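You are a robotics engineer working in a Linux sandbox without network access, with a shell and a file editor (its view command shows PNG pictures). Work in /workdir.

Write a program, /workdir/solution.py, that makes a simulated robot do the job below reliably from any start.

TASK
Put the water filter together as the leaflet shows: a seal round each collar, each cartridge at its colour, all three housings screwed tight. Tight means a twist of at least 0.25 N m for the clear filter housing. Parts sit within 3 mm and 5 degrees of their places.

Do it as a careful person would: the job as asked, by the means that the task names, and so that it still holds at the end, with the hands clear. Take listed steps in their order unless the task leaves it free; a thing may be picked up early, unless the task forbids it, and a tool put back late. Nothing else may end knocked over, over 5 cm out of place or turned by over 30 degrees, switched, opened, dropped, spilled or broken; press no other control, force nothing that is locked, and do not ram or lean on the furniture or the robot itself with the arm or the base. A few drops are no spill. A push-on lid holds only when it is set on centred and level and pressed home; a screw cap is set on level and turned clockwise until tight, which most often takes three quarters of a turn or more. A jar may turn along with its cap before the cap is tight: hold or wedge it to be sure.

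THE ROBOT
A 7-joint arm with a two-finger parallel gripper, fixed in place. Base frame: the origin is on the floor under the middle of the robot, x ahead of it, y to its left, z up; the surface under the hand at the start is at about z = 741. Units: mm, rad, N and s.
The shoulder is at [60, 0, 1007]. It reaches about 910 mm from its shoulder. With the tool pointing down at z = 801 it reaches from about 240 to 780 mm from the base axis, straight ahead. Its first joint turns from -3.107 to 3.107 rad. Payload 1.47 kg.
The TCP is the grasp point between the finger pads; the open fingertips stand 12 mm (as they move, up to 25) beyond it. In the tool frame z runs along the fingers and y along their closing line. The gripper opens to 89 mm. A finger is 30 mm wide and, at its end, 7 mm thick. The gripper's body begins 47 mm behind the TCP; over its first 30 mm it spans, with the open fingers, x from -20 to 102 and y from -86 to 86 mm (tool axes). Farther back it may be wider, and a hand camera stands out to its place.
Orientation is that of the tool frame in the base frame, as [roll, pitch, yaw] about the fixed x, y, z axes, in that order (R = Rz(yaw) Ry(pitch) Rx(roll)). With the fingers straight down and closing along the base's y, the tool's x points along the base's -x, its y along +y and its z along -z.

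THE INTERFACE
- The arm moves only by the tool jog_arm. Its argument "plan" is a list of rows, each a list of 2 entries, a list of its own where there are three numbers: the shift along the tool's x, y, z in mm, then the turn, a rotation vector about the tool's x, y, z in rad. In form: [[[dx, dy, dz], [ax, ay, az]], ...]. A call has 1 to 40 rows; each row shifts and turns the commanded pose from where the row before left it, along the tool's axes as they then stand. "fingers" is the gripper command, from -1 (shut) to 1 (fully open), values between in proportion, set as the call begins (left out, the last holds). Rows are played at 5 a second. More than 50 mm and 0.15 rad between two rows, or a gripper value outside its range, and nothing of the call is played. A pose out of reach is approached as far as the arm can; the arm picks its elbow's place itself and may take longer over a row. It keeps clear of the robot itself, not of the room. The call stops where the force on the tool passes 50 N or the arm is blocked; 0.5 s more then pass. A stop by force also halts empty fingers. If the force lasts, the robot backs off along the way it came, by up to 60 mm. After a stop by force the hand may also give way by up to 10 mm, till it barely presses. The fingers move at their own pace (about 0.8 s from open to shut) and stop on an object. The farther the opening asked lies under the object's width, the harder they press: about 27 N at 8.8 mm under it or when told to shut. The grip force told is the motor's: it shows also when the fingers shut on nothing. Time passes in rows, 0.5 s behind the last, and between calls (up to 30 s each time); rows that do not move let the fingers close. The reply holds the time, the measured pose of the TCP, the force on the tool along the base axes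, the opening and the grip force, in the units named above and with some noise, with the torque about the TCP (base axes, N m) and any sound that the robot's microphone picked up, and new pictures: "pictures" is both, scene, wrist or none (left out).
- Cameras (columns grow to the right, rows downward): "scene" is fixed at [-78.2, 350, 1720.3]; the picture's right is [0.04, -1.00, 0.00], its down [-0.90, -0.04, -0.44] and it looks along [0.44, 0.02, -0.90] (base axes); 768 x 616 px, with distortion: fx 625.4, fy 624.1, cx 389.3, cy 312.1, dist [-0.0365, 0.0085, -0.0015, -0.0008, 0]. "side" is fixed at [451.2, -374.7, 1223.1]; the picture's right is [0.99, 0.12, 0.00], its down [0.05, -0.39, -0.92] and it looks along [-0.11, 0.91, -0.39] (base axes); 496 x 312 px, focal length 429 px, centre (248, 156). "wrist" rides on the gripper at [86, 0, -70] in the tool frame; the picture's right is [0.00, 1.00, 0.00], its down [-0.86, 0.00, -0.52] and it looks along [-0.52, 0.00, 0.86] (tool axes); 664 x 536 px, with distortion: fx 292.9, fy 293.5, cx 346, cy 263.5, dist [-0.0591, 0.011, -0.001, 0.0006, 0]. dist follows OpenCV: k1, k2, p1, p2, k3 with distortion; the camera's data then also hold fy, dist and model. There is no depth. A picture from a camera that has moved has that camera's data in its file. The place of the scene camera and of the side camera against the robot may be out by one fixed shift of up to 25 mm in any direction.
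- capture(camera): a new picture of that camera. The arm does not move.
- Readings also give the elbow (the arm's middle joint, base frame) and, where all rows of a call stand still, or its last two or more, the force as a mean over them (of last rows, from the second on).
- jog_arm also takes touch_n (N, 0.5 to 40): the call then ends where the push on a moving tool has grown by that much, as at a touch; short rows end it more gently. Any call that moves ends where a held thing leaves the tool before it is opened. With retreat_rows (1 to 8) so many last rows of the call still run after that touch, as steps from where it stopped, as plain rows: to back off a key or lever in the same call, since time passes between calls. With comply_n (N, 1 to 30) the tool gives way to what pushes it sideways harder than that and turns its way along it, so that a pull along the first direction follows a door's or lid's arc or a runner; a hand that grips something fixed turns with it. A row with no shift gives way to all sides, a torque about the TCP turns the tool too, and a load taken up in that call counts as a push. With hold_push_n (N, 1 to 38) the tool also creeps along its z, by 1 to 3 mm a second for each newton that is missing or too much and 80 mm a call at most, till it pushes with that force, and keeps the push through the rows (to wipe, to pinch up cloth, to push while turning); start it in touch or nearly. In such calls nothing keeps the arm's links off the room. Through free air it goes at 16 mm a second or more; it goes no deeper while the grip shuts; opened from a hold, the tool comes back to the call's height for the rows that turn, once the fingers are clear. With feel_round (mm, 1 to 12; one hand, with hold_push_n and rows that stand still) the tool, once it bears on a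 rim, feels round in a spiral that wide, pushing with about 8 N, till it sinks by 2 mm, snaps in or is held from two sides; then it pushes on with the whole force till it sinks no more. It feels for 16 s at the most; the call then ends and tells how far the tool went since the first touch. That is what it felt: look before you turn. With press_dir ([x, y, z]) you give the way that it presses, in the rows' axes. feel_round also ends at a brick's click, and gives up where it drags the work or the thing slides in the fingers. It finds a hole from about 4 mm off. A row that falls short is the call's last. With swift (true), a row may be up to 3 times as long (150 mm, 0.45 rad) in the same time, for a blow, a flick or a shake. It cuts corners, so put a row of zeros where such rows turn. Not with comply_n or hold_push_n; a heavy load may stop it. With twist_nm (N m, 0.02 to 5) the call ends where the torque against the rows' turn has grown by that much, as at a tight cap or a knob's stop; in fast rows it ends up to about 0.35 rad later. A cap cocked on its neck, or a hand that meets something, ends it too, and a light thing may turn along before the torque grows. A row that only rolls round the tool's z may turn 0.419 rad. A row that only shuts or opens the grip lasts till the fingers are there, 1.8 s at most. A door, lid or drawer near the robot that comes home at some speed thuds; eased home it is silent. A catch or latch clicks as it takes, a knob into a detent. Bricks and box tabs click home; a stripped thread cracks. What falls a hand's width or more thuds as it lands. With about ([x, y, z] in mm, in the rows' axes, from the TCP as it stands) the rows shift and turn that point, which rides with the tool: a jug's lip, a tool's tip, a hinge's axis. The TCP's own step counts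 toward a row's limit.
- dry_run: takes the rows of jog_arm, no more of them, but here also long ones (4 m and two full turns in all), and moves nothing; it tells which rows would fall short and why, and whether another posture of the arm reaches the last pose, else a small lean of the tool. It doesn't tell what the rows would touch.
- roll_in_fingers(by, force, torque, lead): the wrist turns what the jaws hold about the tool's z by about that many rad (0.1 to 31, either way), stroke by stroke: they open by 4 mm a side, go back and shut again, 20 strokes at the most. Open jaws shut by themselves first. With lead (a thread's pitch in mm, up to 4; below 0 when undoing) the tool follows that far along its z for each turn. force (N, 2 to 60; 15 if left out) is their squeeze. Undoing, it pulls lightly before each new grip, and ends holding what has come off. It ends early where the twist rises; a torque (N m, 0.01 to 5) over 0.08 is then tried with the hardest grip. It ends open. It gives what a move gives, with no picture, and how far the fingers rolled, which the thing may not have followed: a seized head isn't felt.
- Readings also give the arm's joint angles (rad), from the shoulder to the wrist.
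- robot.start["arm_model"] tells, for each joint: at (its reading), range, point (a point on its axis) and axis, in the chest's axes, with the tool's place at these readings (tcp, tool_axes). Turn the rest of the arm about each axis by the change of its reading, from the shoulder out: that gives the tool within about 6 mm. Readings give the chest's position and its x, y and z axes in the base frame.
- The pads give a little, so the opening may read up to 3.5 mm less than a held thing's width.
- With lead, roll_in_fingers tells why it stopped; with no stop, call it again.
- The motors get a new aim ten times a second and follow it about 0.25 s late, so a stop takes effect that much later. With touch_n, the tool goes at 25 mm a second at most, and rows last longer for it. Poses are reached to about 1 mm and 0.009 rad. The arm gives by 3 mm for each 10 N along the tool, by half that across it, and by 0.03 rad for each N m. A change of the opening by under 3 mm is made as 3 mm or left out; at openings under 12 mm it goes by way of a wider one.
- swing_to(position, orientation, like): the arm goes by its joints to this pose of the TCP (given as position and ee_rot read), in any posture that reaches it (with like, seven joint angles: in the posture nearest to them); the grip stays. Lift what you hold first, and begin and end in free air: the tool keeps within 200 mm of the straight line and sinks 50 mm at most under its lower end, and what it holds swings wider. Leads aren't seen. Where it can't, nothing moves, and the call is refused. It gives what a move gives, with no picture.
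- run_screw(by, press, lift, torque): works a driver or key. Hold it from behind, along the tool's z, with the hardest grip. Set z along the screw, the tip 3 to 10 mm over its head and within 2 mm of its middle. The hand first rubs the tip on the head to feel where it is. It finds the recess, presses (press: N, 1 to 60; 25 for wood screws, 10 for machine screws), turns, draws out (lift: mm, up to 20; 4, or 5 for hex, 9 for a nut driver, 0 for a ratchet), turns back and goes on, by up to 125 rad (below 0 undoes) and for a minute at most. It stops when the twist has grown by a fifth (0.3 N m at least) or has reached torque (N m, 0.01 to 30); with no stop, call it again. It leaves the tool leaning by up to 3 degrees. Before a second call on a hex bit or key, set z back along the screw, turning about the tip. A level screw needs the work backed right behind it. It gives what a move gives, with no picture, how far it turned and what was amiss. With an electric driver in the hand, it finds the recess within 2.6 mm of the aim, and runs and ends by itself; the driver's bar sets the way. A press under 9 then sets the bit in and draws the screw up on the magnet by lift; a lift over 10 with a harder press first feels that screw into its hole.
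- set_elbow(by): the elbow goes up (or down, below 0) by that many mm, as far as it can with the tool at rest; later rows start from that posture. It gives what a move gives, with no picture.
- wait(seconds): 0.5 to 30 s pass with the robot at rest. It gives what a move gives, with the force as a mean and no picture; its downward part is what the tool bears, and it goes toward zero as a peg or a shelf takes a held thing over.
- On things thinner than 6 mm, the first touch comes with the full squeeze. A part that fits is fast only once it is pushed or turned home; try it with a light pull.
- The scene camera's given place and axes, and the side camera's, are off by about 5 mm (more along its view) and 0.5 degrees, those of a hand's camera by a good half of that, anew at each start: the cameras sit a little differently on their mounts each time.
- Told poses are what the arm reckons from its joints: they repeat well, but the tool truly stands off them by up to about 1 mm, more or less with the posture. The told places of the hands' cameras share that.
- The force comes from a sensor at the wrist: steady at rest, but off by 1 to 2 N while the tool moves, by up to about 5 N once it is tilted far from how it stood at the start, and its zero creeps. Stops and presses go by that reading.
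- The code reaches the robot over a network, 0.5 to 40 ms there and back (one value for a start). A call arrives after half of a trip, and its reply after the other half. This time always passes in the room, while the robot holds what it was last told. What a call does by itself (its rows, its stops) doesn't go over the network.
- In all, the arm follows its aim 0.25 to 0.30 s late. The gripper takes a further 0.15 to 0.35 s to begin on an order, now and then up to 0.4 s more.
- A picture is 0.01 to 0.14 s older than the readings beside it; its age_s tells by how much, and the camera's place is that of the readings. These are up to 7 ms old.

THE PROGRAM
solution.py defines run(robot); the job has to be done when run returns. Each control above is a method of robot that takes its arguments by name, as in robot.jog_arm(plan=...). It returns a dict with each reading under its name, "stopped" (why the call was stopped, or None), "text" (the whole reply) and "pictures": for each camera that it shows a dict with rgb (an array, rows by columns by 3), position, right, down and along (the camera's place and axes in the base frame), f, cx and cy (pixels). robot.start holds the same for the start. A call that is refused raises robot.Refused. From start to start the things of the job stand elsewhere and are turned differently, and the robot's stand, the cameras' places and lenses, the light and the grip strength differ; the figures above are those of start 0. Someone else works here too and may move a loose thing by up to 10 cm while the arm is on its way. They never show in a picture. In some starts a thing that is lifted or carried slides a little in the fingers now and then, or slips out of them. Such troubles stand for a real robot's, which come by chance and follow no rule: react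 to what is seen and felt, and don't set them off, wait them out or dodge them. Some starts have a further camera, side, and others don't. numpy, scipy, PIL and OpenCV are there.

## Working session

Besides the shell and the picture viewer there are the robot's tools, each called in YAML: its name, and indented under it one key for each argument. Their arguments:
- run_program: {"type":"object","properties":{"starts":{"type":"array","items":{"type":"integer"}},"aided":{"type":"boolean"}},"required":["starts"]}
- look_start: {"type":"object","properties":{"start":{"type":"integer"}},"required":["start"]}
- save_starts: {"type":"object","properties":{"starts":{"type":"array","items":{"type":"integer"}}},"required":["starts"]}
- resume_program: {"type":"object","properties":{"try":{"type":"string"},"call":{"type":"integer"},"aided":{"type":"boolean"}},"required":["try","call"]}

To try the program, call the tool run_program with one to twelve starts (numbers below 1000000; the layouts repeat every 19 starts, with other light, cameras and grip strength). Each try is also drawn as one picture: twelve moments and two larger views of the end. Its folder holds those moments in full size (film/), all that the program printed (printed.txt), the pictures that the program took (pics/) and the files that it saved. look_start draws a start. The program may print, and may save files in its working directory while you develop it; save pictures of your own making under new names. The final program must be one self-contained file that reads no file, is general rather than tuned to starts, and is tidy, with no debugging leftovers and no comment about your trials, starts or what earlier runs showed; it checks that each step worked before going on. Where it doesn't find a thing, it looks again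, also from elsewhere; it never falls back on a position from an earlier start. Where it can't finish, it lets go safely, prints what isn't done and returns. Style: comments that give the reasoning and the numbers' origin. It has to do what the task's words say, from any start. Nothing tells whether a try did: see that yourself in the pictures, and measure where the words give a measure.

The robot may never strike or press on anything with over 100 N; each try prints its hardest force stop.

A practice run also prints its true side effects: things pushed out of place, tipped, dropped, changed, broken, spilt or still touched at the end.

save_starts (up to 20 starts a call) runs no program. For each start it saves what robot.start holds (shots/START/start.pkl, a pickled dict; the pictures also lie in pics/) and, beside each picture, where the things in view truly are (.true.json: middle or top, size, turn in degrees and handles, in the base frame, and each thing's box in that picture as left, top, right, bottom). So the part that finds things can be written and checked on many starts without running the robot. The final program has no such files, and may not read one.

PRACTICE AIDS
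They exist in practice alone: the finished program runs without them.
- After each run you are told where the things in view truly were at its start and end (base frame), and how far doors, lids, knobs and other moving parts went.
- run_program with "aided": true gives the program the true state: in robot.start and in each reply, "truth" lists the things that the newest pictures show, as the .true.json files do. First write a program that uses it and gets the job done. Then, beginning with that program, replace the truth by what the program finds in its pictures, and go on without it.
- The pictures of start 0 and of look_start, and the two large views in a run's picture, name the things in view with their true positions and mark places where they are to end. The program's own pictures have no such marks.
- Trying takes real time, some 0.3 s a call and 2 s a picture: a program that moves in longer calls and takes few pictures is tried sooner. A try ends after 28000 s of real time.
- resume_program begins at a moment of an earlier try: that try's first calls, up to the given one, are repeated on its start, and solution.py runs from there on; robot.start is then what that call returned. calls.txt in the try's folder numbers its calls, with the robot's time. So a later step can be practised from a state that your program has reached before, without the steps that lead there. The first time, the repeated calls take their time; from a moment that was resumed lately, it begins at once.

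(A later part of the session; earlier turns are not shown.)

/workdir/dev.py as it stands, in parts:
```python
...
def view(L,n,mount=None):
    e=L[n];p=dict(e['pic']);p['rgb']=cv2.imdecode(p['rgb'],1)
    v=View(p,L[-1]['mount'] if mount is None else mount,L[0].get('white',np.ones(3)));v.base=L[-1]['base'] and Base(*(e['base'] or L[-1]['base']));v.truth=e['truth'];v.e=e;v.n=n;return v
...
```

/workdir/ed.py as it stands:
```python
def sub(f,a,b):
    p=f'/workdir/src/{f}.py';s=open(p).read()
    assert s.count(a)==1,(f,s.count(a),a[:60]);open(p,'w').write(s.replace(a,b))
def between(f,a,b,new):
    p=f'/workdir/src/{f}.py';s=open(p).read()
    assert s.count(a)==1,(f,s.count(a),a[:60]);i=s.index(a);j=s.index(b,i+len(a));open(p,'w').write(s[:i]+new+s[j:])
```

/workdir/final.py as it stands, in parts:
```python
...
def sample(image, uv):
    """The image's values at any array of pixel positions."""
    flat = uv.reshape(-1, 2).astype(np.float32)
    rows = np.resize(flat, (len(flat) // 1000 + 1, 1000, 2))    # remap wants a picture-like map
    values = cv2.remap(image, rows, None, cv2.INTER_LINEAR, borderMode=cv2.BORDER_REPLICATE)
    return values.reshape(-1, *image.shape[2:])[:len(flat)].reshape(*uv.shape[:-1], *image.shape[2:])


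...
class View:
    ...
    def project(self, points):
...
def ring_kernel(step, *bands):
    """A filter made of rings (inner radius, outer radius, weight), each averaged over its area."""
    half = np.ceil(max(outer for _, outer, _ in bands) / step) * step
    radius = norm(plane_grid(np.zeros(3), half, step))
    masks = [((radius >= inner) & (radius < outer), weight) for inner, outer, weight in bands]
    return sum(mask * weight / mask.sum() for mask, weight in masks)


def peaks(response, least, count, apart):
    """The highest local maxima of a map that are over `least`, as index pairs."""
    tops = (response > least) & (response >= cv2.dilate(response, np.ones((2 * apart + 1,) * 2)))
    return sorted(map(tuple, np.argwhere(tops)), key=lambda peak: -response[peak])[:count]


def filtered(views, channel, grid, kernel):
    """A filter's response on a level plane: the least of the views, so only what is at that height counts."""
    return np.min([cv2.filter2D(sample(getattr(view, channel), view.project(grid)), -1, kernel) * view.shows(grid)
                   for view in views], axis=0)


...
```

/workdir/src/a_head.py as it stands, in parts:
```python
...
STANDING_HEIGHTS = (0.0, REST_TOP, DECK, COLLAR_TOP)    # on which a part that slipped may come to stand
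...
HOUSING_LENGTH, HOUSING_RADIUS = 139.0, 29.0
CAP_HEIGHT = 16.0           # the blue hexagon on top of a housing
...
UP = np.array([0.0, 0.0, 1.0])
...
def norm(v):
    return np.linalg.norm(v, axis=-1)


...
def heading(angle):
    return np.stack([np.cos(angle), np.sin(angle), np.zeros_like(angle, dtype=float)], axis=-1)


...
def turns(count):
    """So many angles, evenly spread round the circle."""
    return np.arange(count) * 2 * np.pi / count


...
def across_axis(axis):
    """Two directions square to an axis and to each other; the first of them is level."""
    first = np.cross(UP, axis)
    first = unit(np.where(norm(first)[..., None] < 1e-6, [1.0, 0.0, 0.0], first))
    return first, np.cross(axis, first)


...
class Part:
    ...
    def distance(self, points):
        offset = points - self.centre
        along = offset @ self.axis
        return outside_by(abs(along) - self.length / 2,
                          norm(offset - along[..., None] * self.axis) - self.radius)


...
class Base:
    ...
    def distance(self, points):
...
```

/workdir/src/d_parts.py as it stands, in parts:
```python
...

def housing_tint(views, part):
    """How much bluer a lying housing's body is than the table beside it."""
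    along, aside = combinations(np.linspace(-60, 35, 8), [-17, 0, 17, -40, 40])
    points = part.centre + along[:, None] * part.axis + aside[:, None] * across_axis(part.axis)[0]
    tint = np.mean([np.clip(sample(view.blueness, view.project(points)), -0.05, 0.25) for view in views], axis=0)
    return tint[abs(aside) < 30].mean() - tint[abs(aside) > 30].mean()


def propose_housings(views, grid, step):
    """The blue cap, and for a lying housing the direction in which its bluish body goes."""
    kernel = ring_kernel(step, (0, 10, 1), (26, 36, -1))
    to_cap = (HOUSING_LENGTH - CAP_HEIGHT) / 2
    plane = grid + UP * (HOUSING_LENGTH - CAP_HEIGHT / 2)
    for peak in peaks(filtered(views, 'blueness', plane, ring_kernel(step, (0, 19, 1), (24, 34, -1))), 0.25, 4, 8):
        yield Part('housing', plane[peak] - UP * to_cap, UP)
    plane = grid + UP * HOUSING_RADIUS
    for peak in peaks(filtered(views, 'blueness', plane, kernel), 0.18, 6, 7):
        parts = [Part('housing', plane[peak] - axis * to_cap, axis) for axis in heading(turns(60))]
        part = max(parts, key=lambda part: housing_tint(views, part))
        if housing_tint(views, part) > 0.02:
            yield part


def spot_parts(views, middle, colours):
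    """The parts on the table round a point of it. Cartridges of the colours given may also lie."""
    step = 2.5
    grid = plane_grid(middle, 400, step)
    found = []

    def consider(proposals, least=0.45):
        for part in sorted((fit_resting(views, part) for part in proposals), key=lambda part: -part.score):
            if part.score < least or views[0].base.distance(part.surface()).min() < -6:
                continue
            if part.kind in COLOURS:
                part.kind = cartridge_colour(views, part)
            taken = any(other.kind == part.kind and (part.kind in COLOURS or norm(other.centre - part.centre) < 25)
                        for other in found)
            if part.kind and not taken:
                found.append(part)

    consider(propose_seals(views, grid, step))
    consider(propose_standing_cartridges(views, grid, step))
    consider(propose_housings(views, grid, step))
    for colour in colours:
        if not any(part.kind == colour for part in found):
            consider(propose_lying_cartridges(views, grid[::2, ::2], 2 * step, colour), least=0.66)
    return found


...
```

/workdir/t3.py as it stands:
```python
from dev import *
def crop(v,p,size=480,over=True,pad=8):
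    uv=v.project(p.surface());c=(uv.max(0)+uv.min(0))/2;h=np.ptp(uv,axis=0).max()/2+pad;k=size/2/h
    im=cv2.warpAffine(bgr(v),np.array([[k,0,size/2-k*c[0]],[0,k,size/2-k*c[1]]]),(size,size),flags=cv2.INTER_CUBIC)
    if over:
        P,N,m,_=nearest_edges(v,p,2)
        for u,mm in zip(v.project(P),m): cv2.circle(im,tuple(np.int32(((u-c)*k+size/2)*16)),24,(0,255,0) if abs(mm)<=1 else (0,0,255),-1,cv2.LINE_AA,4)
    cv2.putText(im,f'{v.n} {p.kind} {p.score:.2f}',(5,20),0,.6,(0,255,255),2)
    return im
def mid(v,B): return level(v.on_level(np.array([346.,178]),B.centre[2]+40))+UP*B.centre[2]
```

```bash
cd /workdir && sed -n 290,670p src/e_job.py
```

```text
        # A lean of under 6 degrees is within what the pictures tell.
        self.lift(seal, seen if seen.tilt > np.radians(6) else replace(seen, axis=UP), 8.5, tolerance=2.8)
        arm.least_width = 2.0   # it may well twist in the pinch and still be held

    def pick_standing(self, part, lift):
        """Take a standing part round the top of its body, with the tool leaning if it is far off."""
        angle, lean = combinations(turns(24), np.radians([0, -12, 12, -24, 24, -36, 36, 45]))
        R = pointing_down(bearing(self.arm.outward(part.centre)) + angle) @ rotation(np.array([0.0, 1.0, 0.0]), lean)
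        # Held at its very end, a part swings in the fingers; 24 mm down, the pads' whole length bears.
        p = np.tile(part.top - 24 * part.axis, (len(R), 1))
        return self.grasp(part, p, R, 2 * abs(lean), 2 * part.radius + 22, 2 * part.radius, 75, lift)

    @staticmethod
    def cap_grasps(housing):
        """The six ways to take a standing housing by its hexagon.

        As the opening shows, the grip is narrowest, and so steadiest, across the corners that are seen.
        """
        return np.tile(housing.foot + UP * CAP_GRIP, (6, 1)), pointing_down(housing.corner + np.pi / 2 + turns(6))

    def pick_lying(self, part, to_stand):
        """Take a lying part round its body.

        If it is to be stood up, the tool leans towards its top, so as still to point downwards then.
        Otherwise it may lean either way, which adds some 50 mm of reach for every 10 degrees.
        """
        leans, shifts = (([25, 18, 32, 40], [22, 10, -2, -18]) if to_stand else
                         ([0, -15, 15, -30, 30, -42, 42], [5, 25, -20, -42]))
        lean, shift, roll, flip = combinations(np.radians(leans), shifts, np.radians([0, -8, 8, -16, 16]), [0, np.pi])
        R = (rotation(part.axis, roll) @ rotation(np.cross(UP, part.axis), lean)
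             @ pointing_down(bearing(part.axis) + flip))
        # The fingertips reach half the radius past the axis: enough to hold, and clear of the table.
        width = 2 * part.radius
        p = part.centre + shift[:, None] * part.axis - (finger_reach(width) - part.radius / 2) * R[:, :, 2]
        cost = 2 * abs(lean - lean[0]) + 3 * abs(roll) + abs(shift - shift[0]) / 20
        if to_stand:
            over_foot = ((p[:, None] + hand_points(width) @ R.transpose(0, 2, 1) - part.foot) @ part.axis).min(axis=1)
            cost += np.where(over_foot > 12, flip, np.inf)  # flipped, the camera will hang under the hand
        return self.grasp(part, p, R, cost, width + 16, width, 75, 40)

    # Setting down -----------------------------------------------------------------------------
    def crowding(self, spots, radius):
        """What speaks against putting something of this radius on these spots of the table (inf: no room)."""
        others = [thing.distance(spots + 25 * UP) for thing in self.things(self.table, self.clutter)]
        room = np.min([self.clutter.room_at(spots), *others], axis=0) - radius
        return np.where(room > 6, 4 * np.exp(-room / 20), np.inf)

    def set_down(self, upright):
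        """Stand the held part on a free spot of the table, or lay it there. Returns False if there is none."""
        arm, held = self.arm, self.arm.held
        spots = self.clutter.grid[::8, ::8].reshape(-1, 3)
        # A table is convex, so whatever lies between things that rest on it is on the table too.
        sides = ConvexHull(np.array(self.on_table)[:, :2]).equations
        outside = (spots[:, :2] @ sides[:, :2].T + sides[:, 2]).max(axis=1)
        spots, cost = spots[outside < 15], np.exp(outside[outside < 15] / 10)
        # At about 510 mm from the shoulder the tool can lean every way.
        remote = abs(norm(level(spots - arm.kinematics.shoulder)) - 510)
        cost += self.crowding(spots, held.radius) + norm(level(spots - arm.p)) / 200 + (remote / 80) ** 2
        best, angle = combinations(np.argsort(cost)[:50], turns(18))
        spots, cost = spots[best.astype(int)], cost[best.astype(int)]
        axis = arm.R @ held.axis
        R = rotation(UP, angle) @ shortest_turn(axis, UP if upright else unit(level(axis))) @ arm.R
        p = spots + UP * (held.length / 2 if upright else held.radius) - R @ held.centre
        if not upright:
            # Lying crosswise to the arm, it is easiest to take up again.
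            cost += 5 * abs(dot(R @ held.axis, arm.outward(spots)))
            for end in (-0.35, 0.35):
                cost += self.crowding(spots + end * held.length * R @ held.axis, held.radius) / 2
        opening = arm.opening + 18
        away = 20 * UP - 60 * R[:, :, 2]
        way = arm.go_best([(p + 40 * UP, R), (p + 5 * UP, R), (p + away, R)], cost, opening, self.things())
        if way is None:
            return False
        # A part that has slid in the fingers touches early.
        if not (arm.feel(p[way] + 12 * UP, step=3) or arm.feel(p[way] - 20 * UP, force=3, step=1.5)):
            raise Trouble(f'the {held.name} did not come to rest on the table')
        self.loose.append(held.moved(p[way], R[way]))
        arm.release(opening)
        arm.move(arm.aim[0] + away[way], step=10)
        return True

    def fetch(self, kind):
        """Get a cartridge into the hand by its top, or a housing by its hexagon.

        One that lies is first stood on the table. Where the arm has no grasp for that, the part is
        first laid in a better place.
        """
        for _ in range(4):
            part = self.find(kind, self.arm.kinematics.shoulder)     # the nearest clears the way to the rest
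            if part.lying:
                # A cartridge is the same at both ends, so either may become its top.
                upright = self.pick_lying(part, to_stand=True)
                if not upright and kind in COLOURS:
                    part.axis = -part.axis
                    upright = self.pick_lying(part, to_stand=True)
                held = upright or self.pick_lying(part, to_stand=False)
            elif kind in COLOURS:
                if self.pick_standing(part, lift=100):
                    return
                held = upright = False
            else:
                if self.grasp(part, *self.cap_grasps(part), np.zeros(6), CAP_OPENING, CAP_FLATS, 50, 30):
                    return
                held = upright = self.pick_standing(part, lift=50)
            if not held:
                raise Trouble(f'the {part.name} is out of reach')
            if not (self.set_down(upright) or part.lying and upright and self.set_down(False)):
                raise Trouble(f'there is no place to set the {part.name} down')
        raise Trouble(f'the {name_of(kind)} does not stay upright')

    # Fitting ----------------------------------------------------------------------------------
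    def upright_tool(self, angles):
        """The tool's axes with the held part upright, turned about the vertical by these angles."""
        return rotation(UP, angles) @ shortest_turn(self.arm.R @ self.arm.held.axis, UP) @ self.arm.R

    def carry_to_collar(self, stations, cost, opening, *without):
        """Bring the held part over a collar by the best of the ways, and return that way's number."""
        way = self.arm.go_best(stations, cost, opening, self.things(self.clutter, *without), passed=[self.clutter])
        if way is None:
            raise Trouble('the collar is out of reach')
        self.look_past_part()
        return way

    def look_past_part(self):
        """See whether the held part has slid, and whether the base is still in its place."""
        arm, view = self.arm, self.picture()
        if self.base is not self.doubted and not base_in_place(view, self.base, self.fitted):
            self.doubted = self.base
            raise Trouble('the filter base is not seen where it was')
        arm.held = spot_in_hand(view, arm.held.moved(*arm.pose), *arm.pose).seen_from(*arm.pose)

    def lower_onto(self, collar, start, seat, depth):
        """Lower the held part's foot on a collar's axis, slowly from one height to `depth` under another.

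        If it catches above that seat, look again and try a little to the sides, first along the
        tool's x, where the fingers do not centre it.
        """
        arm = self.arm
        x, y, hover = unit(level(arm.R[:, 0])), unit(level(arm.R[:, 1])), arm.aim[0][2]
        for aside in (0 * x, 2.5 * x, -2.5 * x, 2.5 * y, -2.5 * y, 5 * x, -5 * x):
            target = self.base.collar(collar, start) + aside
            if not arm.feel(target - arm.R @ arm.held.foot, step=5):
                arm.trim(arm.held.foot, target)
                arm.feel(arm.aim[0] - (start - seat + depth) * UP, force=3.5, step=2)
            if arm.held.moved(*arm.pose).foot[2] < self.table.z + seat:
                return
            arm.move(level(arm.aim[0]) + hover * UP, step=8)
            self.look_past_part()
        raise Trouble(f'the {arm.held.name} does not go on')

    def fit_seal(self, collar):
        arm = self.arm
        seal = self.find('seal', self.base.collar(collar))
        nearest, offset = self.base.nearest_collar(seal.centre)
        if norm(offset) < SEAL_RADIUS - 5:      # it has fallen over a spigot
            if (nearest, 'seal') not in self.fitted:
                return self.settle_seal(seal, nearest)
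            self.inspect(nearest, 'seal')
            if (nearest, 'seal') not in self.fitted:
                raise Trouble(f'the seal on collar {nearest + 1} no longer sits right')
        self.pick_seal(seal)
        over = self.base.collar(collar, SPIGOT_TOP + 15)
        R = self.upright_tool(turns(36))
        p = over - R @ arm.held.centre
        self.carry_to_collar([(p + 50 * UP, R), (p, R)], np.zeros(36), 15)
        if arm.held.moved(*arm.pose).tilt > np.radians(8):
            R = self.upright_tool(turns(36))
            arm.go_best([(over + 10 * UP - R @ arm.held.centre, R)], abs(wrap(turns(36))), 15, self.things(self.clutter))
        arm.trim(arm.held.centre, over)
        # The inner finger lands on the collar's rim. Let go there, the seal drops round the collar.
        arm.feel(arm.aim[0] - 25 * UP, force=2, step=1.5)
        arm.release(15)
        arm.move(arm.aim[0] + 50 * UP, step=10)

    def settle_seal(self, seal, collar):
        """Bring down a seal that has caught on its collar.

        It leans, with its low side on the deck. Pushed up to the collar there, it clears the rim
        on the other side and drops. One that is stuck higher up is wiped down to the deck first.
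        """
        arm, middle = self.arm, self.base.collar(collar)
        if seal.centre[2] - SEAL_RADIUS * np.sin(seal.tilt) > self.table.z + DECK + 2 * SEAL_CORD:
            self.straddle(middle, bearing(seal.axis), 2 * COLLAR_RADIUS + 4, seal)
        else:
            offset = level(seal.centre - middle)
            low_side = unit(offset + SEAL_RADIUS * level(seal.axis))
            # The pushing finger starts 4 mm outside the seal, the other 5 mm behind the collar.
            push = offset @ low_side + seal.radius * np.cos(seal.tilt) + 4 - (COLLAR_RADIUS + SEAL_CORD)
            self.straddle(middle + (push - 1) / 2 * low_side, bearing(low_side), 2 * COLLAR_RADIUS + 9 + push, seal)
            arm.move(arm.aim[0] + 0.8 * UP)
            arm.feel(arm.aim[0] - (push + 2) * low_side, force=2.5, step=1)
            arm.move(arm.aim[0] + 1.5 * low_side)
        arm.move(arm.aim[0] + 50 * UP, step=10)
        self.inspect(collar, 'seal')

    def fit_cartridge(self, collar):
        arm = self.arm
        self.fetch(COLOURS[collar])
        opening = 2 * CARTRIDGE_RADIUS + 15
        R = self.upright_tool(turns(36))
        p = self.base.collar(collar, DECK) - R @ arm.held.foot
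        self.carry_to_collar([(p + 95 * UP, R), (p, R), (p - 50 * R[:, :, 2], R)], np.zeros(36), opening)
        arm.move(arm.aim[0], self.upright_tool(0.0))
        # It slides over the spigot without force; 7 mm under the collar's rim, it can only be inside.
        self.lower_onto(collar, SPIGOT_TOP + 10, COLLAR_TOP - 7, depth=18)
        arm.release(opening)
        arm.move(arm.aim[0] - 50 * arm.R[:, 2], step=10)

    def fit_housing(self, collar):
        if (collar, 'housing') in self.fitted:
            self.take_cap_again(collar)
        else:
            self.set_housing_on(collar)
        self.screw(collar)

    def set_housing_on(self, collar):
        arm = self.arm
        self.fetch('housing')
        # The mouth has to pass over the cartridge. If the arm does not reach that high so far out,
        # the housing goes on leaning towards the robot, for which its bore leaves 11 mm of play.
        top = DECK + CARTRIDGE_LENGTH
        angle, lean = combinations(turns(24), np.radians([0, 3, 6]))
        upright = self.upright_tool(angle)
        leaning = rotation(np.cross(arm.outward(self.base.collar(collar)), UP), lean) @ upright
        stations = [(self.base.collar(collar, height) - R @ arm.held.foot, R)
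                    for height, R in [(top + 22, leaning), (SPIGOT_TOP + 5, upright)]]
        # Beginning with the last joint far back leaves it most of a turn for the first stroke.
        cost = 10 * lean + 0.3 * arm.kinematics.solve(*stations[1])[0][:, 6]
        R = upright[self.carry_to_collar(stations, cost, CAP_OPENING)]
        self.lower_onto(collar, top + 10, top - 10, depth=5)
        low = self.base.collar(collar, SPIGOT_TOP + 5)
        if arm.feel(low - R @ arm.held.foot, R, step=5):
            raise Trouble('the housing caught on the cartridge')
        arm.trim(arm.held.foot, low)
        if not arm.feel(arm.aim[0] - 28 * UP, force=5, step=1.5):
            raise Trouble('the housing did not meet the collar')
        self.fitted[collar, 'housing'] = arm.held.moved(*arm.pose)
        arm.held = None
        if arm.p[2] - self.table.z > THREAD_START + CAP_GRIP + 2.5:     # it has slid: take it lower
            arm.set_opening(CAP_OPENING)
            self.grip_cap(self.base.collar(collar, THREAD_START + CAP_GRIP))

    def take_cap_again(self, collar):
        housing = self.fitted[collar, 'housing']
        p, R = self.cap_grasps(housing)
        way = self.arm.go_best([(p + 40 * UP, R), (p, R)], np.zeros(6), CAP_OPENING, self.things(housing), [housing])
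        if way is None:
            raise Trouble('the housing on the collar is out of reach')
        self.arm.set_opening(CAP_OPENING)
        self.grip_cap(p[way])

    def grip_cap(self, p):
        """Go down over the hexagon of a housing that stands on its collar, and shut on it."""
        arm = self.arm
        arm.trim(np.zeros(3), level(p) + UP * arm.p[2])
        arm.feel(arm.aim[0] + UP * (p[2] - arm.p[2]), step=3)
        arm.set_opening(0)
        if abs(arm.opening - CAP_FLATS) > 6.5:
            raise Trouble('the fingers missed the hexagon')

    def screw(self, collar):
        """Turn the gripped housing clockwise, stroke by stroke, until the wrist feels it tight.

        The thread has a pitch of 3 mm, so it takes about 2.7 turns down to the seal. A stroke goes
        as far as the last joint does; a light push lets the hand follow the thread.
        """
        arm = self.arm
        step = 0.14
        for _ in range(8):
            rows = int(np.clip((arm.kinematics.high[6] - 0.3 - arm.q[6]) / step, 1, 40))
            stopped = arm.jog([[[0, 0, 0], [0, 0, step]]] * rows, hold_push_n=5, twist_nm=0.3)
            if stopped and arm.p[2] - self.table.z > THREAD_END + CAP_GRIP + 4.5:
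                # Stiff while still so far over the seal, it is cocked: undo the stroke.
                rows = int(np.clip((arm.q[6] - arm.kinematics.low[6] - 0.3) / step, 1, 40))
                arm.jog([[[0, 0, 0], [0, 0, -step]]] * rows, hold_push_n=2, twist_nm=0.8)
                raise Trouble('the housing jams on the thread')
            tight = stopped and self.tighten()
            arm.release(CAP_OPENING)
            arm.aim = arm.pose
            height = min(arm.p[2] - self.table.z, THREAD_START + 3 + CAP_GRIP)
            p, angle = self.base.collar(collar, height), bearing(arm.R[:, 0])
            if tight:
                self.tight.add(collar)
                return arm.move(p + 30 * UP, step=10)
            # Come back, clear of the shoulder, by a whole number of the hexagon's sides.
            back = np.pi / 3 * int((arm.q[6] - arm.kinematics.low[6] - 0.2) / (np.pi / 3))
            if arm.play([(p + 8 * UP, pointing_down(angle + back * share)) for share in np.linspace(0, 1, 40)]):
                raise Trouble('the hand was stopped while it turned back')
            self.grip_cap(p)
        raise Trouble('the housing does not get tight')

    def tighten(self):
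        """Turn on in small steps until the twist, read at rest, shows the housing tight.

        The wrist gives 0.03 rad for each N m, so a step adds 0.2 N m at the most.
        """
        for _ in range(25):
            if self.arm.reply['torque'][2] > TIGHT:
                return True
            self.arm.jog([[[0, 0, 0], [0, 0, 0.006]], STILL])
        return False

    # The whole ---------------------------------------------------------------------------------
    def recover(self):
        """Get the hand empty and clear after a step that failed."""
        arm = self.arm
        arm.aim = arm.pose
        if arm.held:
            part = arm.held.moved(*arm.pose)
            collar, offset = self.base.nearest_collar(part.foot)
            # A housing that is already over its cartridge cannot fall: it is simply let go.
            if not (part.kind == 'housing' and norm(offset) < 8 and part.foot[2] < self.table.z + CARTRIDGE_LENGTH):
                with suppress(Trouble):
                    arm.move(arm.p + 20 * UP, step=10)
                    if self.set_down(upright=not part.lying):
                        return
        with suppress(Trouble):
            if arm.held:
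                arm.feel(level(arm.p) + UP * self.table.z, step=3)
        arm.release(min(FULL_OPENING, arm.opening + 16))
        with suppress(Trouble):
            if arm.p[2] < self.table.z + THREAD_START + CAP_GRIP + 30:
                arm.back_off(60)

    def open_steps(self):
        """What is still to do, in the leaflet's order: all seals, all cartridges, all housings."""
        steps = [step for kinds in (['seal'] * 3, COLOURS, ['housing'] * 3) for step in enumerate(kinds)]
        return [(collar, kind) for collar, kind in steps
                if (collar, kind) not in self.fitted or kind == 'housing' and collar not in self.tight]

    def attempt(self, collar, kind):
        """Try once to fit a part, and look at the result."""
        try:
            if abs(self.arm.q[2]) > 0.9:
                self.rise()
            {'seal': self.fit_seal, 'housing': self.fit_housing}.get(kind, self.fit_cartridge)(collar)
        except (Trouble, self.robot.Refused) as trouble:
            print(f'Collar {collar + 1}, {name_of(kind)}: {trouble}.')
            self.recover()
        with suppress(Trouble):
            part = self.inspect(collar, kind)
            if (collar, kind) in self.fitted:
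                self.doubted = None
            elif part:
                print(f'Collar {collar + 1}: the {part.name} does not sit right.')
                self.arm.lost = part

    def prepare(self):
        for _ in range(3):
            try:
                self.find_base()
                return self.survey()
            except Trouble as trouble:
                print(f'Looking again: {trouble}.')
                self.recover()
        raise Trouble('the filter base could not be located')

    def run(self):
        try:
            self.prepare()
            attempts = Counter()
            while self.open_steps() and attempts[self.open_steps()[0]] < 9:
                attempts[self.open_steps()[0]] += 1
                self.attempt(*self.open_steps()[0])
        except (Trouble, self.robot.Refused) as trouble:
            print(f'Giving up: {trouble}.')
            self.recover()
        with suppress(Trouble):
            self.rise()
        missing = [f'{name_of(kind)} on collar {collar + 1}' for collar, kind in self.open_steps()]
        print('Not done: ' + ', '.join(missing) + '.' if missing else 'The filter is put together and tight.')


def run(robot):
    Job(robot).run()
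```

```bash
cd /workdir && cat t16.py t17.py; cat dev.py; cat chk.py; cat tr.sh; ls; ls runs 2>/dev/null | head -80
```

```text
# regression of spot_parts on logged look_at pairs: misses and false finds
from t3 import *
from multiprocessing import Pool
def kind(t): return 'seal' if 'ring' in t['name'] else 'housing' if 'housing' in t['name'] else t['name'].split()[0] if 'cartridge' in t['name'] else None
def one(run):
    L=log(run);out=[];n=0;T=[];cnt=0
    while n<len(L)-1:
        if 'look_at' in L[n]['by'] and 'look_at' in L[n+1]['by']:
            vs=[view(L,n),view(L,n+1)];B=vs[0].base
            m=level(sum(v.on_level(v.middle+[0,-v.focal[1]*np.tan(np.radians(16.2))],B.centre[2]+40) for v in vs)/2)+UP*B.centre[2]
            tr=[t for t in vs[1].truth if kind(t)]
            t0=time.time();F=spot_parts(vs,m,[kind(t) for t in tr if kind(t) in COLOURS and t['tilt']>8]);T.append(time.time()-t0)
            for p in F:
                t=min([t for t in tr if kind(t)==p.kind],key=lambda t:norm(t['centre']-p.centre),default=None);d=norm(t['centre']-p.centre) if t else 999
                if d>6 and norm(B.nearest_collar(p.centre)[1])>5: out.append(f'{n} false {p.kind} {p.centre.round()} tilt {np.degrees(p.tilt):.0f} d{d:.0f} s{p.score:.2f} r{norm(level(p.centre-m)):.0f}')
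            for t in tr:
                c=np.array(t['centre'])
                if norm(level(c-m))<150 and norm(B.nearest_collar(c)[1])>3:
                    cnt+=1
                    if not any(p.kind==kind(t) and norm(c-p.centre)<6 for p in F): out.append(f'{n} MISS {kind(t)} {c} tilt {t["tilt"]}')
            n+=2
            if n>110: break
        else: n+=1
    return f'{run} {cnt} parts, {np.mean(T):.1f}s: '+'; '.join(out)
if __name__=='__main__':
    cv2.setNumThreads(1)
    for r in Pool(os.cpu_count()).imap(one,sys.argv[1:]): print(r)
from t3 import *
ims=[]
for run,n,c in [('022_start2',58,[193,603]),('032_start1',9,[275,387]),('032_start5',107,[213,603]),('032_start7',82,[597,-13]),('032_start7',85,[597,-13]),('032_start13',9,[512,690])]:
    L=log(run);vs=[view(L,n),view(L,n+1)];B=vs[0].base
    t=min([t for v in vs for t in v.truth],key=lambda t:norm(np.array(t['centre'][:2])-c));C=np.array(t['centre'])
    P=[p for p in propose_housings(vs,plane_grid(level(C)+UP*B.centre[2],400,2.5),2.5)]
    print(run,n,t['yaw'],[(round(norm(p.centre-C)),round(norm((f:=fit_resting(vs,p)).centre-C)),round(float(f.score),2),round(float(np.degrees(bearing(p.axis))))) for p in P])
    p=min(P,key=lambda p:norm(p.centre-C)) if P else None
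    p=fit_resting(vs,p) if p and norm(p.centre-C)<100 else Part('housing',C,heading(0.))
    ims+=[crop(v,p,pad=12) for v in vs]
mont(ims,'v/a.png',4,380)
import pickle,glob,cv2,numpy as np,os,sys,time
np.set_printoptions(precision=2,suppress=True,linewidth=200)
for f in sorted(glob.glob('/workdir/src/[a-e]_*.py')): exec(compile(open(f).read(),f,'exec'))
from mont import mont
def log(run):
    L=pickle.load(open(f'/workdir/runs/{run}/log.pkl','rb'))
    if L[-1]['base']: L[0]['white']=white_of([view(L,0),view(L,1)],Base(*L[-1]['base']))
    return L
def view(L,n,mount=None):
    e=L[n];p=dict(e['pic']);p['rgb']=cv2.imdecode(p['rgb'],1)
    v=View(p,L[-1]['mount'] if mount is None else mount,L[0].get('white',np.ones(3)));v.base=L[-1]['base'] and Base(*(e['base'] or L[-1]['base']));v.truth=e['truth'];v.e=e;v.n=n;return v
def bgr(v):
    im=np.ascontiguousarray(cv2.imdecode(v.e['pic']['rgb'],1)[...,::-1]);cv2.putText(im,str(v.n),(5,22),0,.8,(0,255,255),2);return im
if __name__=='__main__':
    ims=[]
    for a in sys.argv[3:]:
        if 'start' in a: L=log(a)
        else: ims.append(bgr(view(L,int(a))))
    mont(ims,'v/a.png',int(sys.argv[1]),int(sys.argv[2]))
import zlib
_s=open('/workdir/src/z_log.py').read();exec(_s[_s.index('def thaw'):_s.index('STATES = []')])
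class Moved(Exception): pass
class Fake:
    class Refused(Exception): pass
    def __init__(s,arm): s.arm=arm;s.t=0;s.cmd=arm.aim;s.width=None
    def jog_arm(s,plan,fingers=None,**o):
        a=s.arm;p,R=s.cmd;poses=[]
        for d,r in plan: p=p+R@d;R=R@rotation(np.array(r,float));poses.append((p,R))
        q=a.kinematics.follow(a.q,poses)
        if q is None: raise Trouble('FAKE: cannot follow')
        s.cmd=(p,R);s.t+=len(plan)*.2+.5
        w=a.opening if fingers is None else (fingers+1)*44.5 if fingers>-1 else s.width
        return {'position':p,'ee_rot':Rotation.from_matrix(R).as_euler('xyz'),'joint angles':q[-1],'grip_width':w,'stopped':None,'time':s.t}
def states(run): return pickle.load(open(f'/workdir/runs/{run}/states.pkl','rb'))
def job(run,n):
    j=thaw(pickle.loads(zlib.decompress(states(run)[n][2])));j.robot=j.arm.robot=Fake(j.arm);return j
def draw_map(j,extra=()):
    c=j.clutter;im=np.where(c.busy[...,None],np.uint8([60,60,60]),np.uint8([220,220,220]))
    for t in j.things(j.table,j.clutter): im[t.distance(c.grid+25*UP)<0]=(200,100,0)
    im=cv2.resize(im,None,fx=2,fy=2,interpolation=0);px=lambda p:tuple(np.int32((p[:2]-c.grid[0,0,:2])/1.5))
    cv2.polylines(im,[cv2.convexHull(np.array([px(p) for p in j.on_table]))],True,(0,160,0))
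    for r in (330,660): cv2.circle(im,px(j.arm.kinematics.shoulder),int(r/1.5),(0,0,255))
    for p in extra: cv2.circle(im,px(p),3,(255,0,255),-1)
    cv2.circle(im,px(j.arm.p),6,(0,200,255),2)
    return np.ascontiguousarray(im[150:850,150:850][::-1])
import sys,re,glob,pickle,numpy as np
for d in sorted(glob.glob(f'runs/{sys.argv[1]}_*')):
    t=open(d+'/trace.txt').read().split('\n')
    F=[(np.linalg.norm(eval(m.group(1))),l[:60]) for l in t if (m:=re.search(r' F(\[.*?\])',l))]
    tr=[l[:70] for l in t if l.startswith('!!')]
    print(d,'maxF %.0f %s'%max(F),len(tr),sorted(set(tr)))
# tr.sh RUN FROM_PIC TO_PIC
sed -n "/^PIC $2 /,/^PIC $3 /p" /workdir/runs/$1/trace.txt | grep -v -E "view_of|^STATE" | sed -E 's/play<//; s/<(_?complete|run|attempt|work)//g; s/stopped in row//; s/: the force on the tool changed.*/ touch/; s/np.float64//; s/array//g; s/([0-9]\.[0-9][0-9])[0-9]+/\1/; s/  +/ /g; s/\[ /[/g' | cut -c1-${4:-170}
build.sh
cam0.py
chk.py
dev.py
e1.py
e2.py
e3.py
e4.py
e5.py
ed.py
final.py
k1.py
lib0.py
m1.py
m2.py
m3.py
mkres.py
mont.py
pics
runs
shots
solution.py
src
src_bak1
start0
t1.py
t10.py
t11.py
t12.py
t13.py
t14.py
t15.py
t16.py
t17.py
t2.py
t3.py
t4.py
t5.py
t6.py
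t7.py
t8.py
t9.py
tab.py
tr.sh
v
002_start0
003_start0
004_start0
005_start0
006_start0
007_start0
008_start0
009_start0
010_start0
011_start0
012_start0
013_start0
014_start0
015_start3
016_start13
016_start3
016_start6
017_start13
017_start3
017_start6
018_start6
019_start6
020_start0
020_start13
020_start3
020_start6
021_start6
022_start13
022_start2
022_start3
022_start8
023_start3
024_start3
025_start0
026_start0
027_start3
028_start3
029_start3
030_start3
031_start6
032_start1
032_start13
032_start4
032_start5
032_start7
```

```bash
cd /workdir && cat ed.py t3.py && nproc && time python3 t16.py 020_start0 022_start8 022_start2 022_start3 020_start6 032_start1 032_start4 032_start5 032_start7 032_start13 | cut -c1-900
```

```text
def sub(f,a,b):
    p=f'/workdir/src/{f}.py';s=open(p).read()
    assert s.count(a)==1,(f,s.count(a),a[:60]);open(p,'w').write(s.replace(a,b))
def between(f,a,b,new):
    p=f'/workdir/src/{f}.py';s=open(p).read()
    assert s.count(a)==1,(f,s.count(a),a[:60]);i=s.index(a);j=s.index(b,i+len(a));open(p,'w').write(s[:i]+new+s[j:])
from dev import *
def crop(v,p,size=480,over=True,pad=8):
    uv=v.project(p.surface());c=(uv.max(0)+uv.min(0))/2;h=np.ptp(uv,axis=0).max()/2+pad;k=size/2/h
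    im=cv2.warpAffine(bgr(v),np.array([[k,0,size/2-k*c[0]],[0,k,size/2-k*c[1]]]),(size,size),flags=cv2.INTER_CUBIC)
    if over:
        P,N,m,_=nearest_edges(v,p,2)
        for u,mm in zip(v.project(P),m): cv2.circle(im,tuple(np.int32(((u-c)*k+size/2)*16)),24,(0,255,0) if abs(mm)<=1 else (0,0,255),-1,cv2.LINE_AA,4)
    cv2.putText(im,f'{v.n} {p.kind} {p.score:.2f}',(5,20),0,.6,(0,255,255),2)
    return im
def mid(v,B): return level(v.on_level(np.array([346.,178]),B.centre[2]+40))+UP*B.centre[2]
2
020_start0 27 parts, 0.7s: 29 false housing [ 55. 484. 775.] tilt 89 d6 s0.49 r207; 35 false housing [425. 582. 778.] tilt 87 d303 s0.51 r307
022_start8 24 parts, 0.7s: 11 false housing [515. 699. 763.] tilt 89 d49 s0.50 r278; 21 false housing [314. 576. 754.] tilt 87 d11 s0.56 r316; 27 false housing [308. 580. 751.] tilt 88 d18 s0.48 r237; 54 false housing [313. 575. 756.] tilt 90 d10 s0.48 r173
022_start2 24 parts, 0.7s: 9 MISS housing [193. 603. 775.] tilt 90; 11 false seal [311. 379. 754.] tilt 1 d7 s1.00 r219; 11 false seal [387. 339. 753.] tilt 2 d8 s1.00 r301; 17 false housing [ 70. 599. 764.] tilt 87 d22 s0.49 r245; 29 false housing [189. 608. 768.] tilt 90 d9 s0.51 r333; 58 MISS housing [193. 603. 775.] tilt 90
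022_start3 38 parts, 0.7s: 28 false housing [453. 667. 763.] tilt 89 d7 s0.68 r329; 28 false housing [333. 574. 762.] tilt 87 d15 s0.49 r313; 39 false housing [453. 669. 762.] tilt 90 d8 s0.53 r334; 39 MISS seal [547. 353. 789.] tilt 21; 43 false housing [334. 573. 762.] tilt 84 d14 s0.53 r322; 43 MISS seal [569. 356. 794.] tilt 32; 49 false housing [453. 667. 763.] tilt 89 d7 s0.85 r336; 63 MISS seal [632. 292. 789.] tilt 21; 67 false housing [453. 670. 765.] tilt 88 d7 s0.53 r417; 67 MISS seal [631. 293. 789.] tilt 21; 71 false housing [454. 669. 767.] tilt 89 d7 s0.47 r413; 75 false housing [453. 668. 765.] tilt 89 d6 s0.68 r411; 87 false housing [330. 432. 761.] tilt 87 d7 s0.61 r30; 87 MISS housing [331. 431. 768.] tilt 90
020_start6 37 parts, 0.6s: 27 false housing [278. 552. 763.] tilt 88 d14 s0.55 r365; 58 MISS housing [249. 411. 763.] tilt 90; 63 false housing [394. 687. 760.] tilt 90 d10 s0.53 r149; 63 MISS housing [387. 681. 763.] tilt 90; 68 false housing [397. 689. 761.] tilt 90 d13 s0.47 r151; 68 MISS housing [387. 681. 763.] tilt 90
032_start1 32 parts, 0.6s: 9 MISS housing [275. 387. 772.] tilt 90; 11 false seal [458.  28. 755.] tilt 1 d8 s1.00 r313; 11 MISS housing [275. 387. 772.] tilt 90; 21 false housing [191. 313. 778.] tilt 89 d7 s0.77 r194
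032_start4 30 parts, 0.7s: 23 false housing [108. 547. 763.] tilt 88 d18 s0.69 r295
032_start5 34 parts, 0.7s: 23 false housing [ 81. 496. 757.] tilt 81 d20 s0.61 r339; 83 false housing [229. 600. 757.] tilt 87 d18 s0.49 r227; 107 MISS housing [213. 603. 764.] tilt 90
032_start7 30 parts, 0.7s: 11 false seal [ 278. -313.  744.] tilt 1 d6 s1.00 r355; 17 false housing [362. 109. 755.] tilt 88 d22 s0.56 r261; 23 false housing [361. 112. 753.] tilt 82 d24 s0.50 r345; 82 MISS housing [597. -13. 763.] tilt 90; 85 MISS housing [597. -13. 763.] tilt 90
032_start13 29 parts, 0.7s: 9 false housing [526. 696. 775.] tilt 89 d15 s0.62 r151; 9 MISS housing [512. 690. 778.] tilt 90
real	1m16.155s
user	2m26.126s
sys	0m0.515s
```

```bash
cd /workdir && cp -r src src_bak2 && cat > e6.py <<'EOF'
from ed import *
between('d_parts','def housing_tint','def spot_parts','''def housing_tint(views, part):
    """How much bluer a lying housing's body is than the table beside it.

    The median along its length is not swayed by the cap of another housing close by.
    """
    along = np.linspace(-60, 35, 10)[:, None, None] * part.axis
    points = part.centre + along + np.array([-17, 0, 17, -40, 40])[:, None] * across_axis(part.axis)[0]
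    tint = np.mean([np.clip(sample(view.blueness, view.project(points)), -0.05, 0.25) for view in views], axis=0)
    return np.median(tint[:, :3].mean(axis=1)) - np.median(tint[:, 3:])


def propose_housings(views, grid, step):
    """The blue cap, and for a lying housing the direction in which its bluish body goes."""
    to_cap = (HOUSING_LENGTH - CAP_HEIGHT) / 2
    for height in STANDING_HEIGHTS:
        plane = grid + UP * (height + HOUSING_LENGTH - CAP_HEIGHT / 2)
        for peak in peaks(filtered(views, 'blueness', plane, ring_kernel(step, (0, 19, 1), (24, 34, -1))), 0.25, 4, 8):
            yield Part('housing', plane[peak] - UP * to_cap, UP)
    plane, axes = grid + UP * HOUSING_RADIUS, heading(turns(60))
    for peak in peaks(filtered(views, 'blueness', plane, ring_kernel(step, (0, 10, 1), (26, 36, -1))), 0.18, 6, 7):
        tint = np.array([housing_tint(views, Part('housing', plane[peak] - axis * to_cap, axis)) for axis in axes])
        tint = (np.roll(tint, 1) + tint + np.roll(tint, -1)) / 3
        likely = tint >= np.max([np.roll(tint, shift) for shift in range(-6, 7)], axis=0)
        # The side of the cap that is turned to the camera draws the peak along the axis.
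        for axis, shift in product(axes[likely & (tint > max(0.02, tint.max() / 2))], [0, -9, 9]):
            yield Part('housing', plane[peak] - axis * (to_cap + shift), axis)


''')
sub('d_parts',"norm(other.centre - part.centre) < 25)","norm(other.centre - part.centre) < 25\n                                                     or part.kind == 'housing' and other.distance(part.centre) < 20)")
EOF
python3 e6.py && time python3 t16.py 020_start0 022_start8 022_start2 022_start3 020_start6 032_start1 032_start4 032_start5 032_start7 032_start13 | cut -c1-1200
```

```text
020_start0 27 parts, 1.2s: 67 false housing [384. 389. 848.] tilt 0 d7 s0.66 r303
022_start8 24 parts, 1.0s: 77 false housing [327. 477. 811.] tilt 0 d10 s0.58 r3; 77 MISS housing [325. 478. 801.] tilt 0
022_start2 24 parts, 1.2s: 9 MISS housing [193. 603. 775.] tilt 90; 11 false seal [311. 379. 754.] tilt 1 d7 s1.00 r219; 11 false seal [387. 339. 753.] tilt 2 d8 s1.00 r301
022_start3 38 parts, 1.3s: 28 false housing [453. 667. 763.] tilt 89 d7 s0.68 r329; 28 false housing [333. 574. 762.] tilt 87 d15 s0.49 r313; 39 MISS seal [547. 353. 789.] tilt 21; 43 false housing [334. 573. 762.] tilt 84 d14 s0.53 r322; 43 MISS seal [569. 356. 794.] tilt 32; 49 false housing [453. 667. 763.] tilt 89 d7 s0.85 r336; 49 false housing [331. 575. 761.] tilt 83 d17 s0.52 r326; 57 false housing [330. 576. 760.] tilt 84 d19 s0.57 r350; 63 MISS seal [632. 292. 789.] tilt 21; 67 MISS seal [631. 293. 789.] tilt 21; 87 false housing [330. 432. 761.] tilt 87 d7 s0.61 r30; 87 MISS housing [331. 431. 768.] tilt 90
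020_start6 37 parts, 1.1s: 33 false housing [287. 552. 761.] tilt 89 d6 s0.84 r481; 58 MISS housing [249. 411. 763.] tilt 90; 68 false housing [486. 754. 760.] tilt 90 d123 s0.46 r258
032_start1 32 parts, 1.1s: 9 false housing [274. 390. 781.] tilt 85 d9 s0.69 r124; 9 MISS housing [275. 387. 772.] tilt 90; 11 false seal [458.  28. 755.] tilt 1 d8 s1.00 r313; 19 false housing [383. 592. 778.] tilt 89 d6 s0.83 r372; 19 false housing [281. 345. 773.] tilt 88 d42 s0.56 r308; 21 false housing [191. 313. 778.] tilt 89 d7 s0.77 r194; 31 false housing [188. 315. 768.] tilt 89 d7 s0.93 r303; 70 false housing [386. 591. 773.] tilt 89 d6 s0.72 r230; 85 false housing [527. 210. 852.] tilt 0 d7 s0.59 r281
032_start4 30 parts, 1.2s: 13 false housing [114. 544. 772.] tilt 90 d7 s0.81 r463
032_start5 34 parts, 1.2s: 23 false housing [ 82. 496. 757.] tilt 81 d20 s0.61 r339
032_start7 30 parts, 1.3s: 11 false seal [ 278. -313.  744.] tilt 1 d6 s1.00 r355; 82 MISS housing [597. -13. 763.] tilt 90; 85 MISS housing [597. -13. 763.] tilt 90
032_start13 29 parts, 1.3s: 
real	2m12.614s
user	4m14.006s
sys	0m0.403s
```

```bash
cd /workdir && for f in runs/0[123]*/trace.txt; do grep -B3 "left the fingers" $f | grep -v "^PIC\|^STATE" | sed -E 's/play<//; s/<(_?complete|run|attempt|work)//g; s/np.float64//; s/array//g; s/  +/ /g' | cut -c1-150 | sed "s|^|$(echo $f | cut -d/ -f2) |"; done | head -70
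```

```text
015_start3 150.0 set_opening<take<pick_seal<fit_seal n2 {'fingers': -1.0} p[550. 193. 776.8] e[-0.2 0. 0.1] F[-0.7, -0.8, 0.1] T0.0 w8.4 q[ 0.6 0.5 -0.2 2. 0.2 0
015_start3 151.4 move<pick_seal<fit_seal n4 {} p[549.2 192.9 816.8] e[-1. -0.1 0.1] F[-0.3, -1.0, -0.2] T0.0 w8.4 q[ 0.6 0.4 -0.2 2. 0.1 0.8 -1. ] 
015_start3 152.6 travel<go_best<fit_seal n23 {} p[557.7 205.8 823.2] e[-54.1 -73.3 -41.6] F[-1.1, -0.9, 0.1] T0.01 w0.0 q[ 0.6 0.4 -0.3 1.9 0.1 0.8 -0.7] stopped
015_start3 >> TROUBLE 2 seal the seal part left the fingers
015_start3 --
015_start3 293.5 set_opening<take<grasp<pick_cartridge<fetch n2 {'fingers': -1.0} p[820.2 162.1 833.8] e[ 0.2 1.1 -0.2] F[-0.5, -1.2, 0.1] T0.03 w37.4 q[ 0.3 1.1
015_start3 294.7 move<grasp<pick_cartridge<fetch n3 {} p[820.9 161.8 858.7] e[ 0.9 0.8 -0.3] F[-0.4, -1.0, -1.2] T0.04 w37.4 q[ 0.3 1. -0.4 0.9 0.7 0.9 -0.9] 
015_start3 296.4 travel<go_best<fit_cartridge n33 {} p[701.1 137.2 909.3] e[ 71.8 -160.8 -16.4] F[-0.7, -1.3, -0.1] T0.04 w0.0 q[ 0.6 0.5 -0.5 1.7 0.7 0.7 -1. ] 
015_start3 >> TROUBLE 2 orange the orange part left the fingers
020_start3 157.9 set_opening<take<lift<pick_seal<fit_seal n2 {'fingers': -1.0} p[549.8 194.3 776.7] e[ 0.3 -0.1 0.2] F[-0.7, -1.1, 0.0] T0.0 w8.4 q[ 0.6 0.5 -0.2
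020_start3 159.2 move<lift<pick_seal<fit_seal n4 {} p[549.6 194.1 801.5] e[ 0.1 -0.3 0. ] F[-0.6, -0.8, 0.1] T0.0 w8.4 q[ 0.6 0.4 -0.2 2. 0.1 0.7 -1. ] 
020_start3 160.6 travel<go_best<carry_to_collar<fit_seal n15 {} p[561.3 205. 849.9] e[-71.1 -68.5 -0.2] F[-0.4, -0.6, 0.1] T0.01 w0.0 q[ 0.6 0.4 -0.2 1.9 0.1 0.9
020_start3 !! ('the seal left the fingers',)
020_start3 >> Collar 3, seal: the seal left the fingers.
022_start3 108.5 set_opening<take<lift<pick_seal<fit_seal n2 {'fingers': -1.0} p[454.8 280.2 776.7] e[-0.1 -0.1 0.1] F[-0.1, -0.8, 0.1] T0.0 w7.7 q[ 0.8 0.4 -0.2
022_start3 109.9 move<lift<pick_seal<fit_seal n4 {} p[454.7 280.1 801.4] e[-0.2 -0.2 -0.2] F[-0.5, -0.4, -0.1] T0.0 w7.7 q[ 0.8 0.3 -0.2 2.2 0.1 0.7 0.3] 
022_start3 114.0 travel<go_best<carry_to_collar<fit_seal n17 {} p[585.8 366. 885.4] e[ 0.2 -0.8 -0.1] F[-0.7, -0.9, -0.3] T-0.01 w0.0 q[ 0.8 0.7 -0.3 1.3 0.2 1.1
022_start3 !! ('the seal left the fingers',)
022_start3 >> Collar 2, seal: the seal left the fingers.
023_start3 141.3 feel<pick_seal<fit_seal n14 {'touch_n': 2} p[546.9 354.6 801. ] e[-0.2 -0.1 0.4] F[-0.7, -1.0, 0.2] T0.04 w70.0 q[ 0.9 0.6 -0.2 1.8 0. 0.6 0.7] 
023_start3 143.4 set_opening<take<lift<pick_seal<fit_seal n2 {'fingers': -1.0} p[547. 354.5 801.3] e[-0.1 -0.2 0.7] F[-0.6, -0.8, 0.3] T0.03 w57.7 q[ 0.9 0.6 -0.
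023_start3 144.7 move<lift<pick_seal<fit_seal n4 {} p[547.1 354.3 826.8] e[ 0. -0.4 1.2] F[-1.0, -0.7, 0.3] T0.01 w18.9 q[ 0.9 0.5 -0.2 1.8 -0. 0.7 0.7] stopped 
023_start3 !! ('the seal left the fingers',)
023_start3 >> Collar 2, seal: the seal left the fingers.
023_start3 --
023_start3 171.6 feel<pick_seal<fit_seal n14 {'touch_n': 2} p[550. 355. 801.] e[-0.1 0.6 0.2] F[-0.6, -0.8, 0.1] T0.03 w69.6 q[ 0.7 0.6 -0.1 1.8 -0.1 0.6 0.7] 
023_start3 173.7 set_opening<take<lift<pick_seal<fit_seal n2 {'fingers': -1.0} p[550.1 354.9 801.1] e[0. 0.5 0.3] F[-0.4, -0.7, 0.2] T0.03 w56.7 q[ 0.7 0.6 -0.1 
023_start3 175.1 move<lift<pick_seal<fit_seal n4 {} p[550.1 354.7 826.1] e[0. 0.3 0.3] F[-0.4, -0.8, 0.0] T0.02 w11.5 q[ 0.7 0.5 -0.1 1.8 -0.1 0.7 0.7] stopped i
023_start3 !! ('the seal left the fingers',)
023_start3 >> Collar 2, seal: the seal left the fingers.
023_start3 --
023_start3 207.3 feel<pick_seal<fit_seal n13 {'touch_n': 2} p[561.5 357.5 798.4] e[ 0.3 -0.1 1.3] F[-1.0, -1.2, 2.0] T0.06 w70.0 q[ 0.8 0.6 -0.1 1.7 -0.3 0.8 1.5
023_start3 209.4 set_opening<take<lift<pick_seal<fit_seal n2 {'fingers': -1.0} p[560.5 356.5 801.5] e[-0.7 -1.1 4.4] F[-5.7, -4.3, 9.1] T-0.14 w58.1 q[ 0.8 0.6 -
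023_start3 211.5 move<lift<pick_seal<fit_seal n4 {} p[560.8 357. 822.6] e[-0.4 -0.6 0.5] F[-0.8, -0.8, 0.7] T0.04 w0.0 q[ 0.8 0.6 -0.1 1.7 -0.2 0.8 1.4] stopped 
023_start3 !! ('the seal left the fingers',)
023_start3 >> Collar 2, seal: the seal left the fingers.
023_start3 --
023_start3 242.0 feel<pick_seal<fit_seal n14 {'touch_n': 2} p[564.5 350. 798.9] e[-0.7 -0.1 1.1] F[-0.7, -1.3, 1.8] T-0.02 w70.0 q[ 0.1 0.7 0.5 1.7 -0. 0.7 -1.3]
023_start3 244.1 set_opening<take<lift<pick_seal<fit_seal n2 {'fingers': -1.0} p[565.6 349.9 803. ] e[ 0.4 -0.2 5.2] F[-4.6, -4.8, 9.6] T-0.06 w53.9 q[ 0.1 0.7 0
023_start3 246.8 move<lift<pick_seal<fit_seal n4 {} p[564.4 350.1 823.1] e[-0.8 -0. 0.3] F[-0.7, -1.7, -14.0] T-0.08 w47.9 q[ 0.1 0.7 0.5 1.7 -0. 0.8 -1.3] 
023_start3 !! ('the seal left the fingers',)
023_start3 >> Collar 2, seal: the seal left the fingers.
029_start3 >> hand seal seen [0. 0. 0.] tilt 20 true (([-9.7, -7.9, 15.2]), 64)
029_start3 471.6 move<fit_seal n3 {} p[608.6 283.8 881.5] e[0.1 0.2 0. ] F[-0.7, -1.0, 0.3] T0.01 w0.0 q[ 0.4 1. 0.3 0.8 -0.3 1.7 -1.7] stopped in row 3: the hel
029_start3 !! ('the seal left the fingers',)
029_start3 >> Collar 3, seal: the seal left the fingers.
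032_start4 735.1 move<trim<grasp<fetch n1 {} p[177.9 501.2 894.6] e[ 0.5 -0.8 0.5] F[-0.6, -0.2, -0.2] T0.02 w54.0 q[ 1.2 0.2 0.2 2. -0.1 0.9 -1.7] 
032_start4 736.7 set_opening<take<lift<grasp<fetch n2 {'fingers': -1.0} p[177.9 501.3 894.7] e[ 0.5 -0.7 0.6] F[-0.5, 0.0, 0.1] T0.02 w34.8 q[ 1.2 0.2 0.2 2. -0.
032_start4 738.0 move<lift<grasp<fetch n4 {} p[177.8 501.5 919.3] e[ 0.4 -0.5 0.2] F[-0.4, 0.1, -0.5] T0.01 w0.0 q[ 1.1 0.2 0.2 1.9 -0. 1. -1.7] stopped in row 4
032_start4 !! ('the housing left the fingers',)
032_start4 >> Collar 3, housing: the housing left the fingers.
032_start7 382.9 set_opening<take<lift<grasp<pick_lying n2 {'fingers': -1.0} p[369.4 105.8 769.4] e[-0.3 0.2 0.3] F[-0.4, -0.5, 0.7] T-0.01 w57.5 q[ 0. 0.1 0.3 2
032_start7 384.5 move<lift<grasp<pick_lying n4 {} p[369.4 106. 794.8] e[-0.3 0.4 0.7] F[-0.2, -0.2, -1.3] T0.0 w57.5 q[ 0. 0.1 0.3 2.5 -0.1 0.9 -0.2] 
032_start7 392.9 travel<go_best<set_down<fetch n35 {} p[ 341.8 -420.8 868.3] e[-0.6 0.6 0.4] F[0.0, 0.6, 0.7] T-0.02 w26.9 q[-1.2 1. -0.3 1.2 1. 2.1 -2.6] stoppe
032_start7 !! ('the housing left the fingers',)
032_start7 >> Collar 1, housing: the housing left the fingers.
032_start7 --
032_start7 472.5 set_opening<take<lift<grasp<fetch n2 {'fingers': -1.0} p[ 371.6 -317. 883. ] e[-0. 0.2 0.2] F[0.2, -0.2, 0.0] T0.0 w34.9 q[-0.7 0. -0.1 2.3 0. 0
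032_start7 473.9 move<lift<grasp<fetch n4 {} p[ 372.2 -317.7 908.1] e[ 0.6 -0.5 0.3] F[0.3, 0.1, -1.3] T0.0 w34.9 q[-0.7 -0. -0.1 2.2 0. 0.9 -0.5] 
032_start7 475.6 travel<go_best<carry_to_collar<set_housing_on n22 {} p[ 371.6 -317.2 1026.8] e[-164.1 -157.9 -26.2] F[0.2, -0.1, -0.2] T0.0 w0.0 q[-0.7 -0.1 -0.
032_start7 !! ('the housing left the fingers',)
032_start7 >> Collar 1, housing: the housing left the fingers.
```

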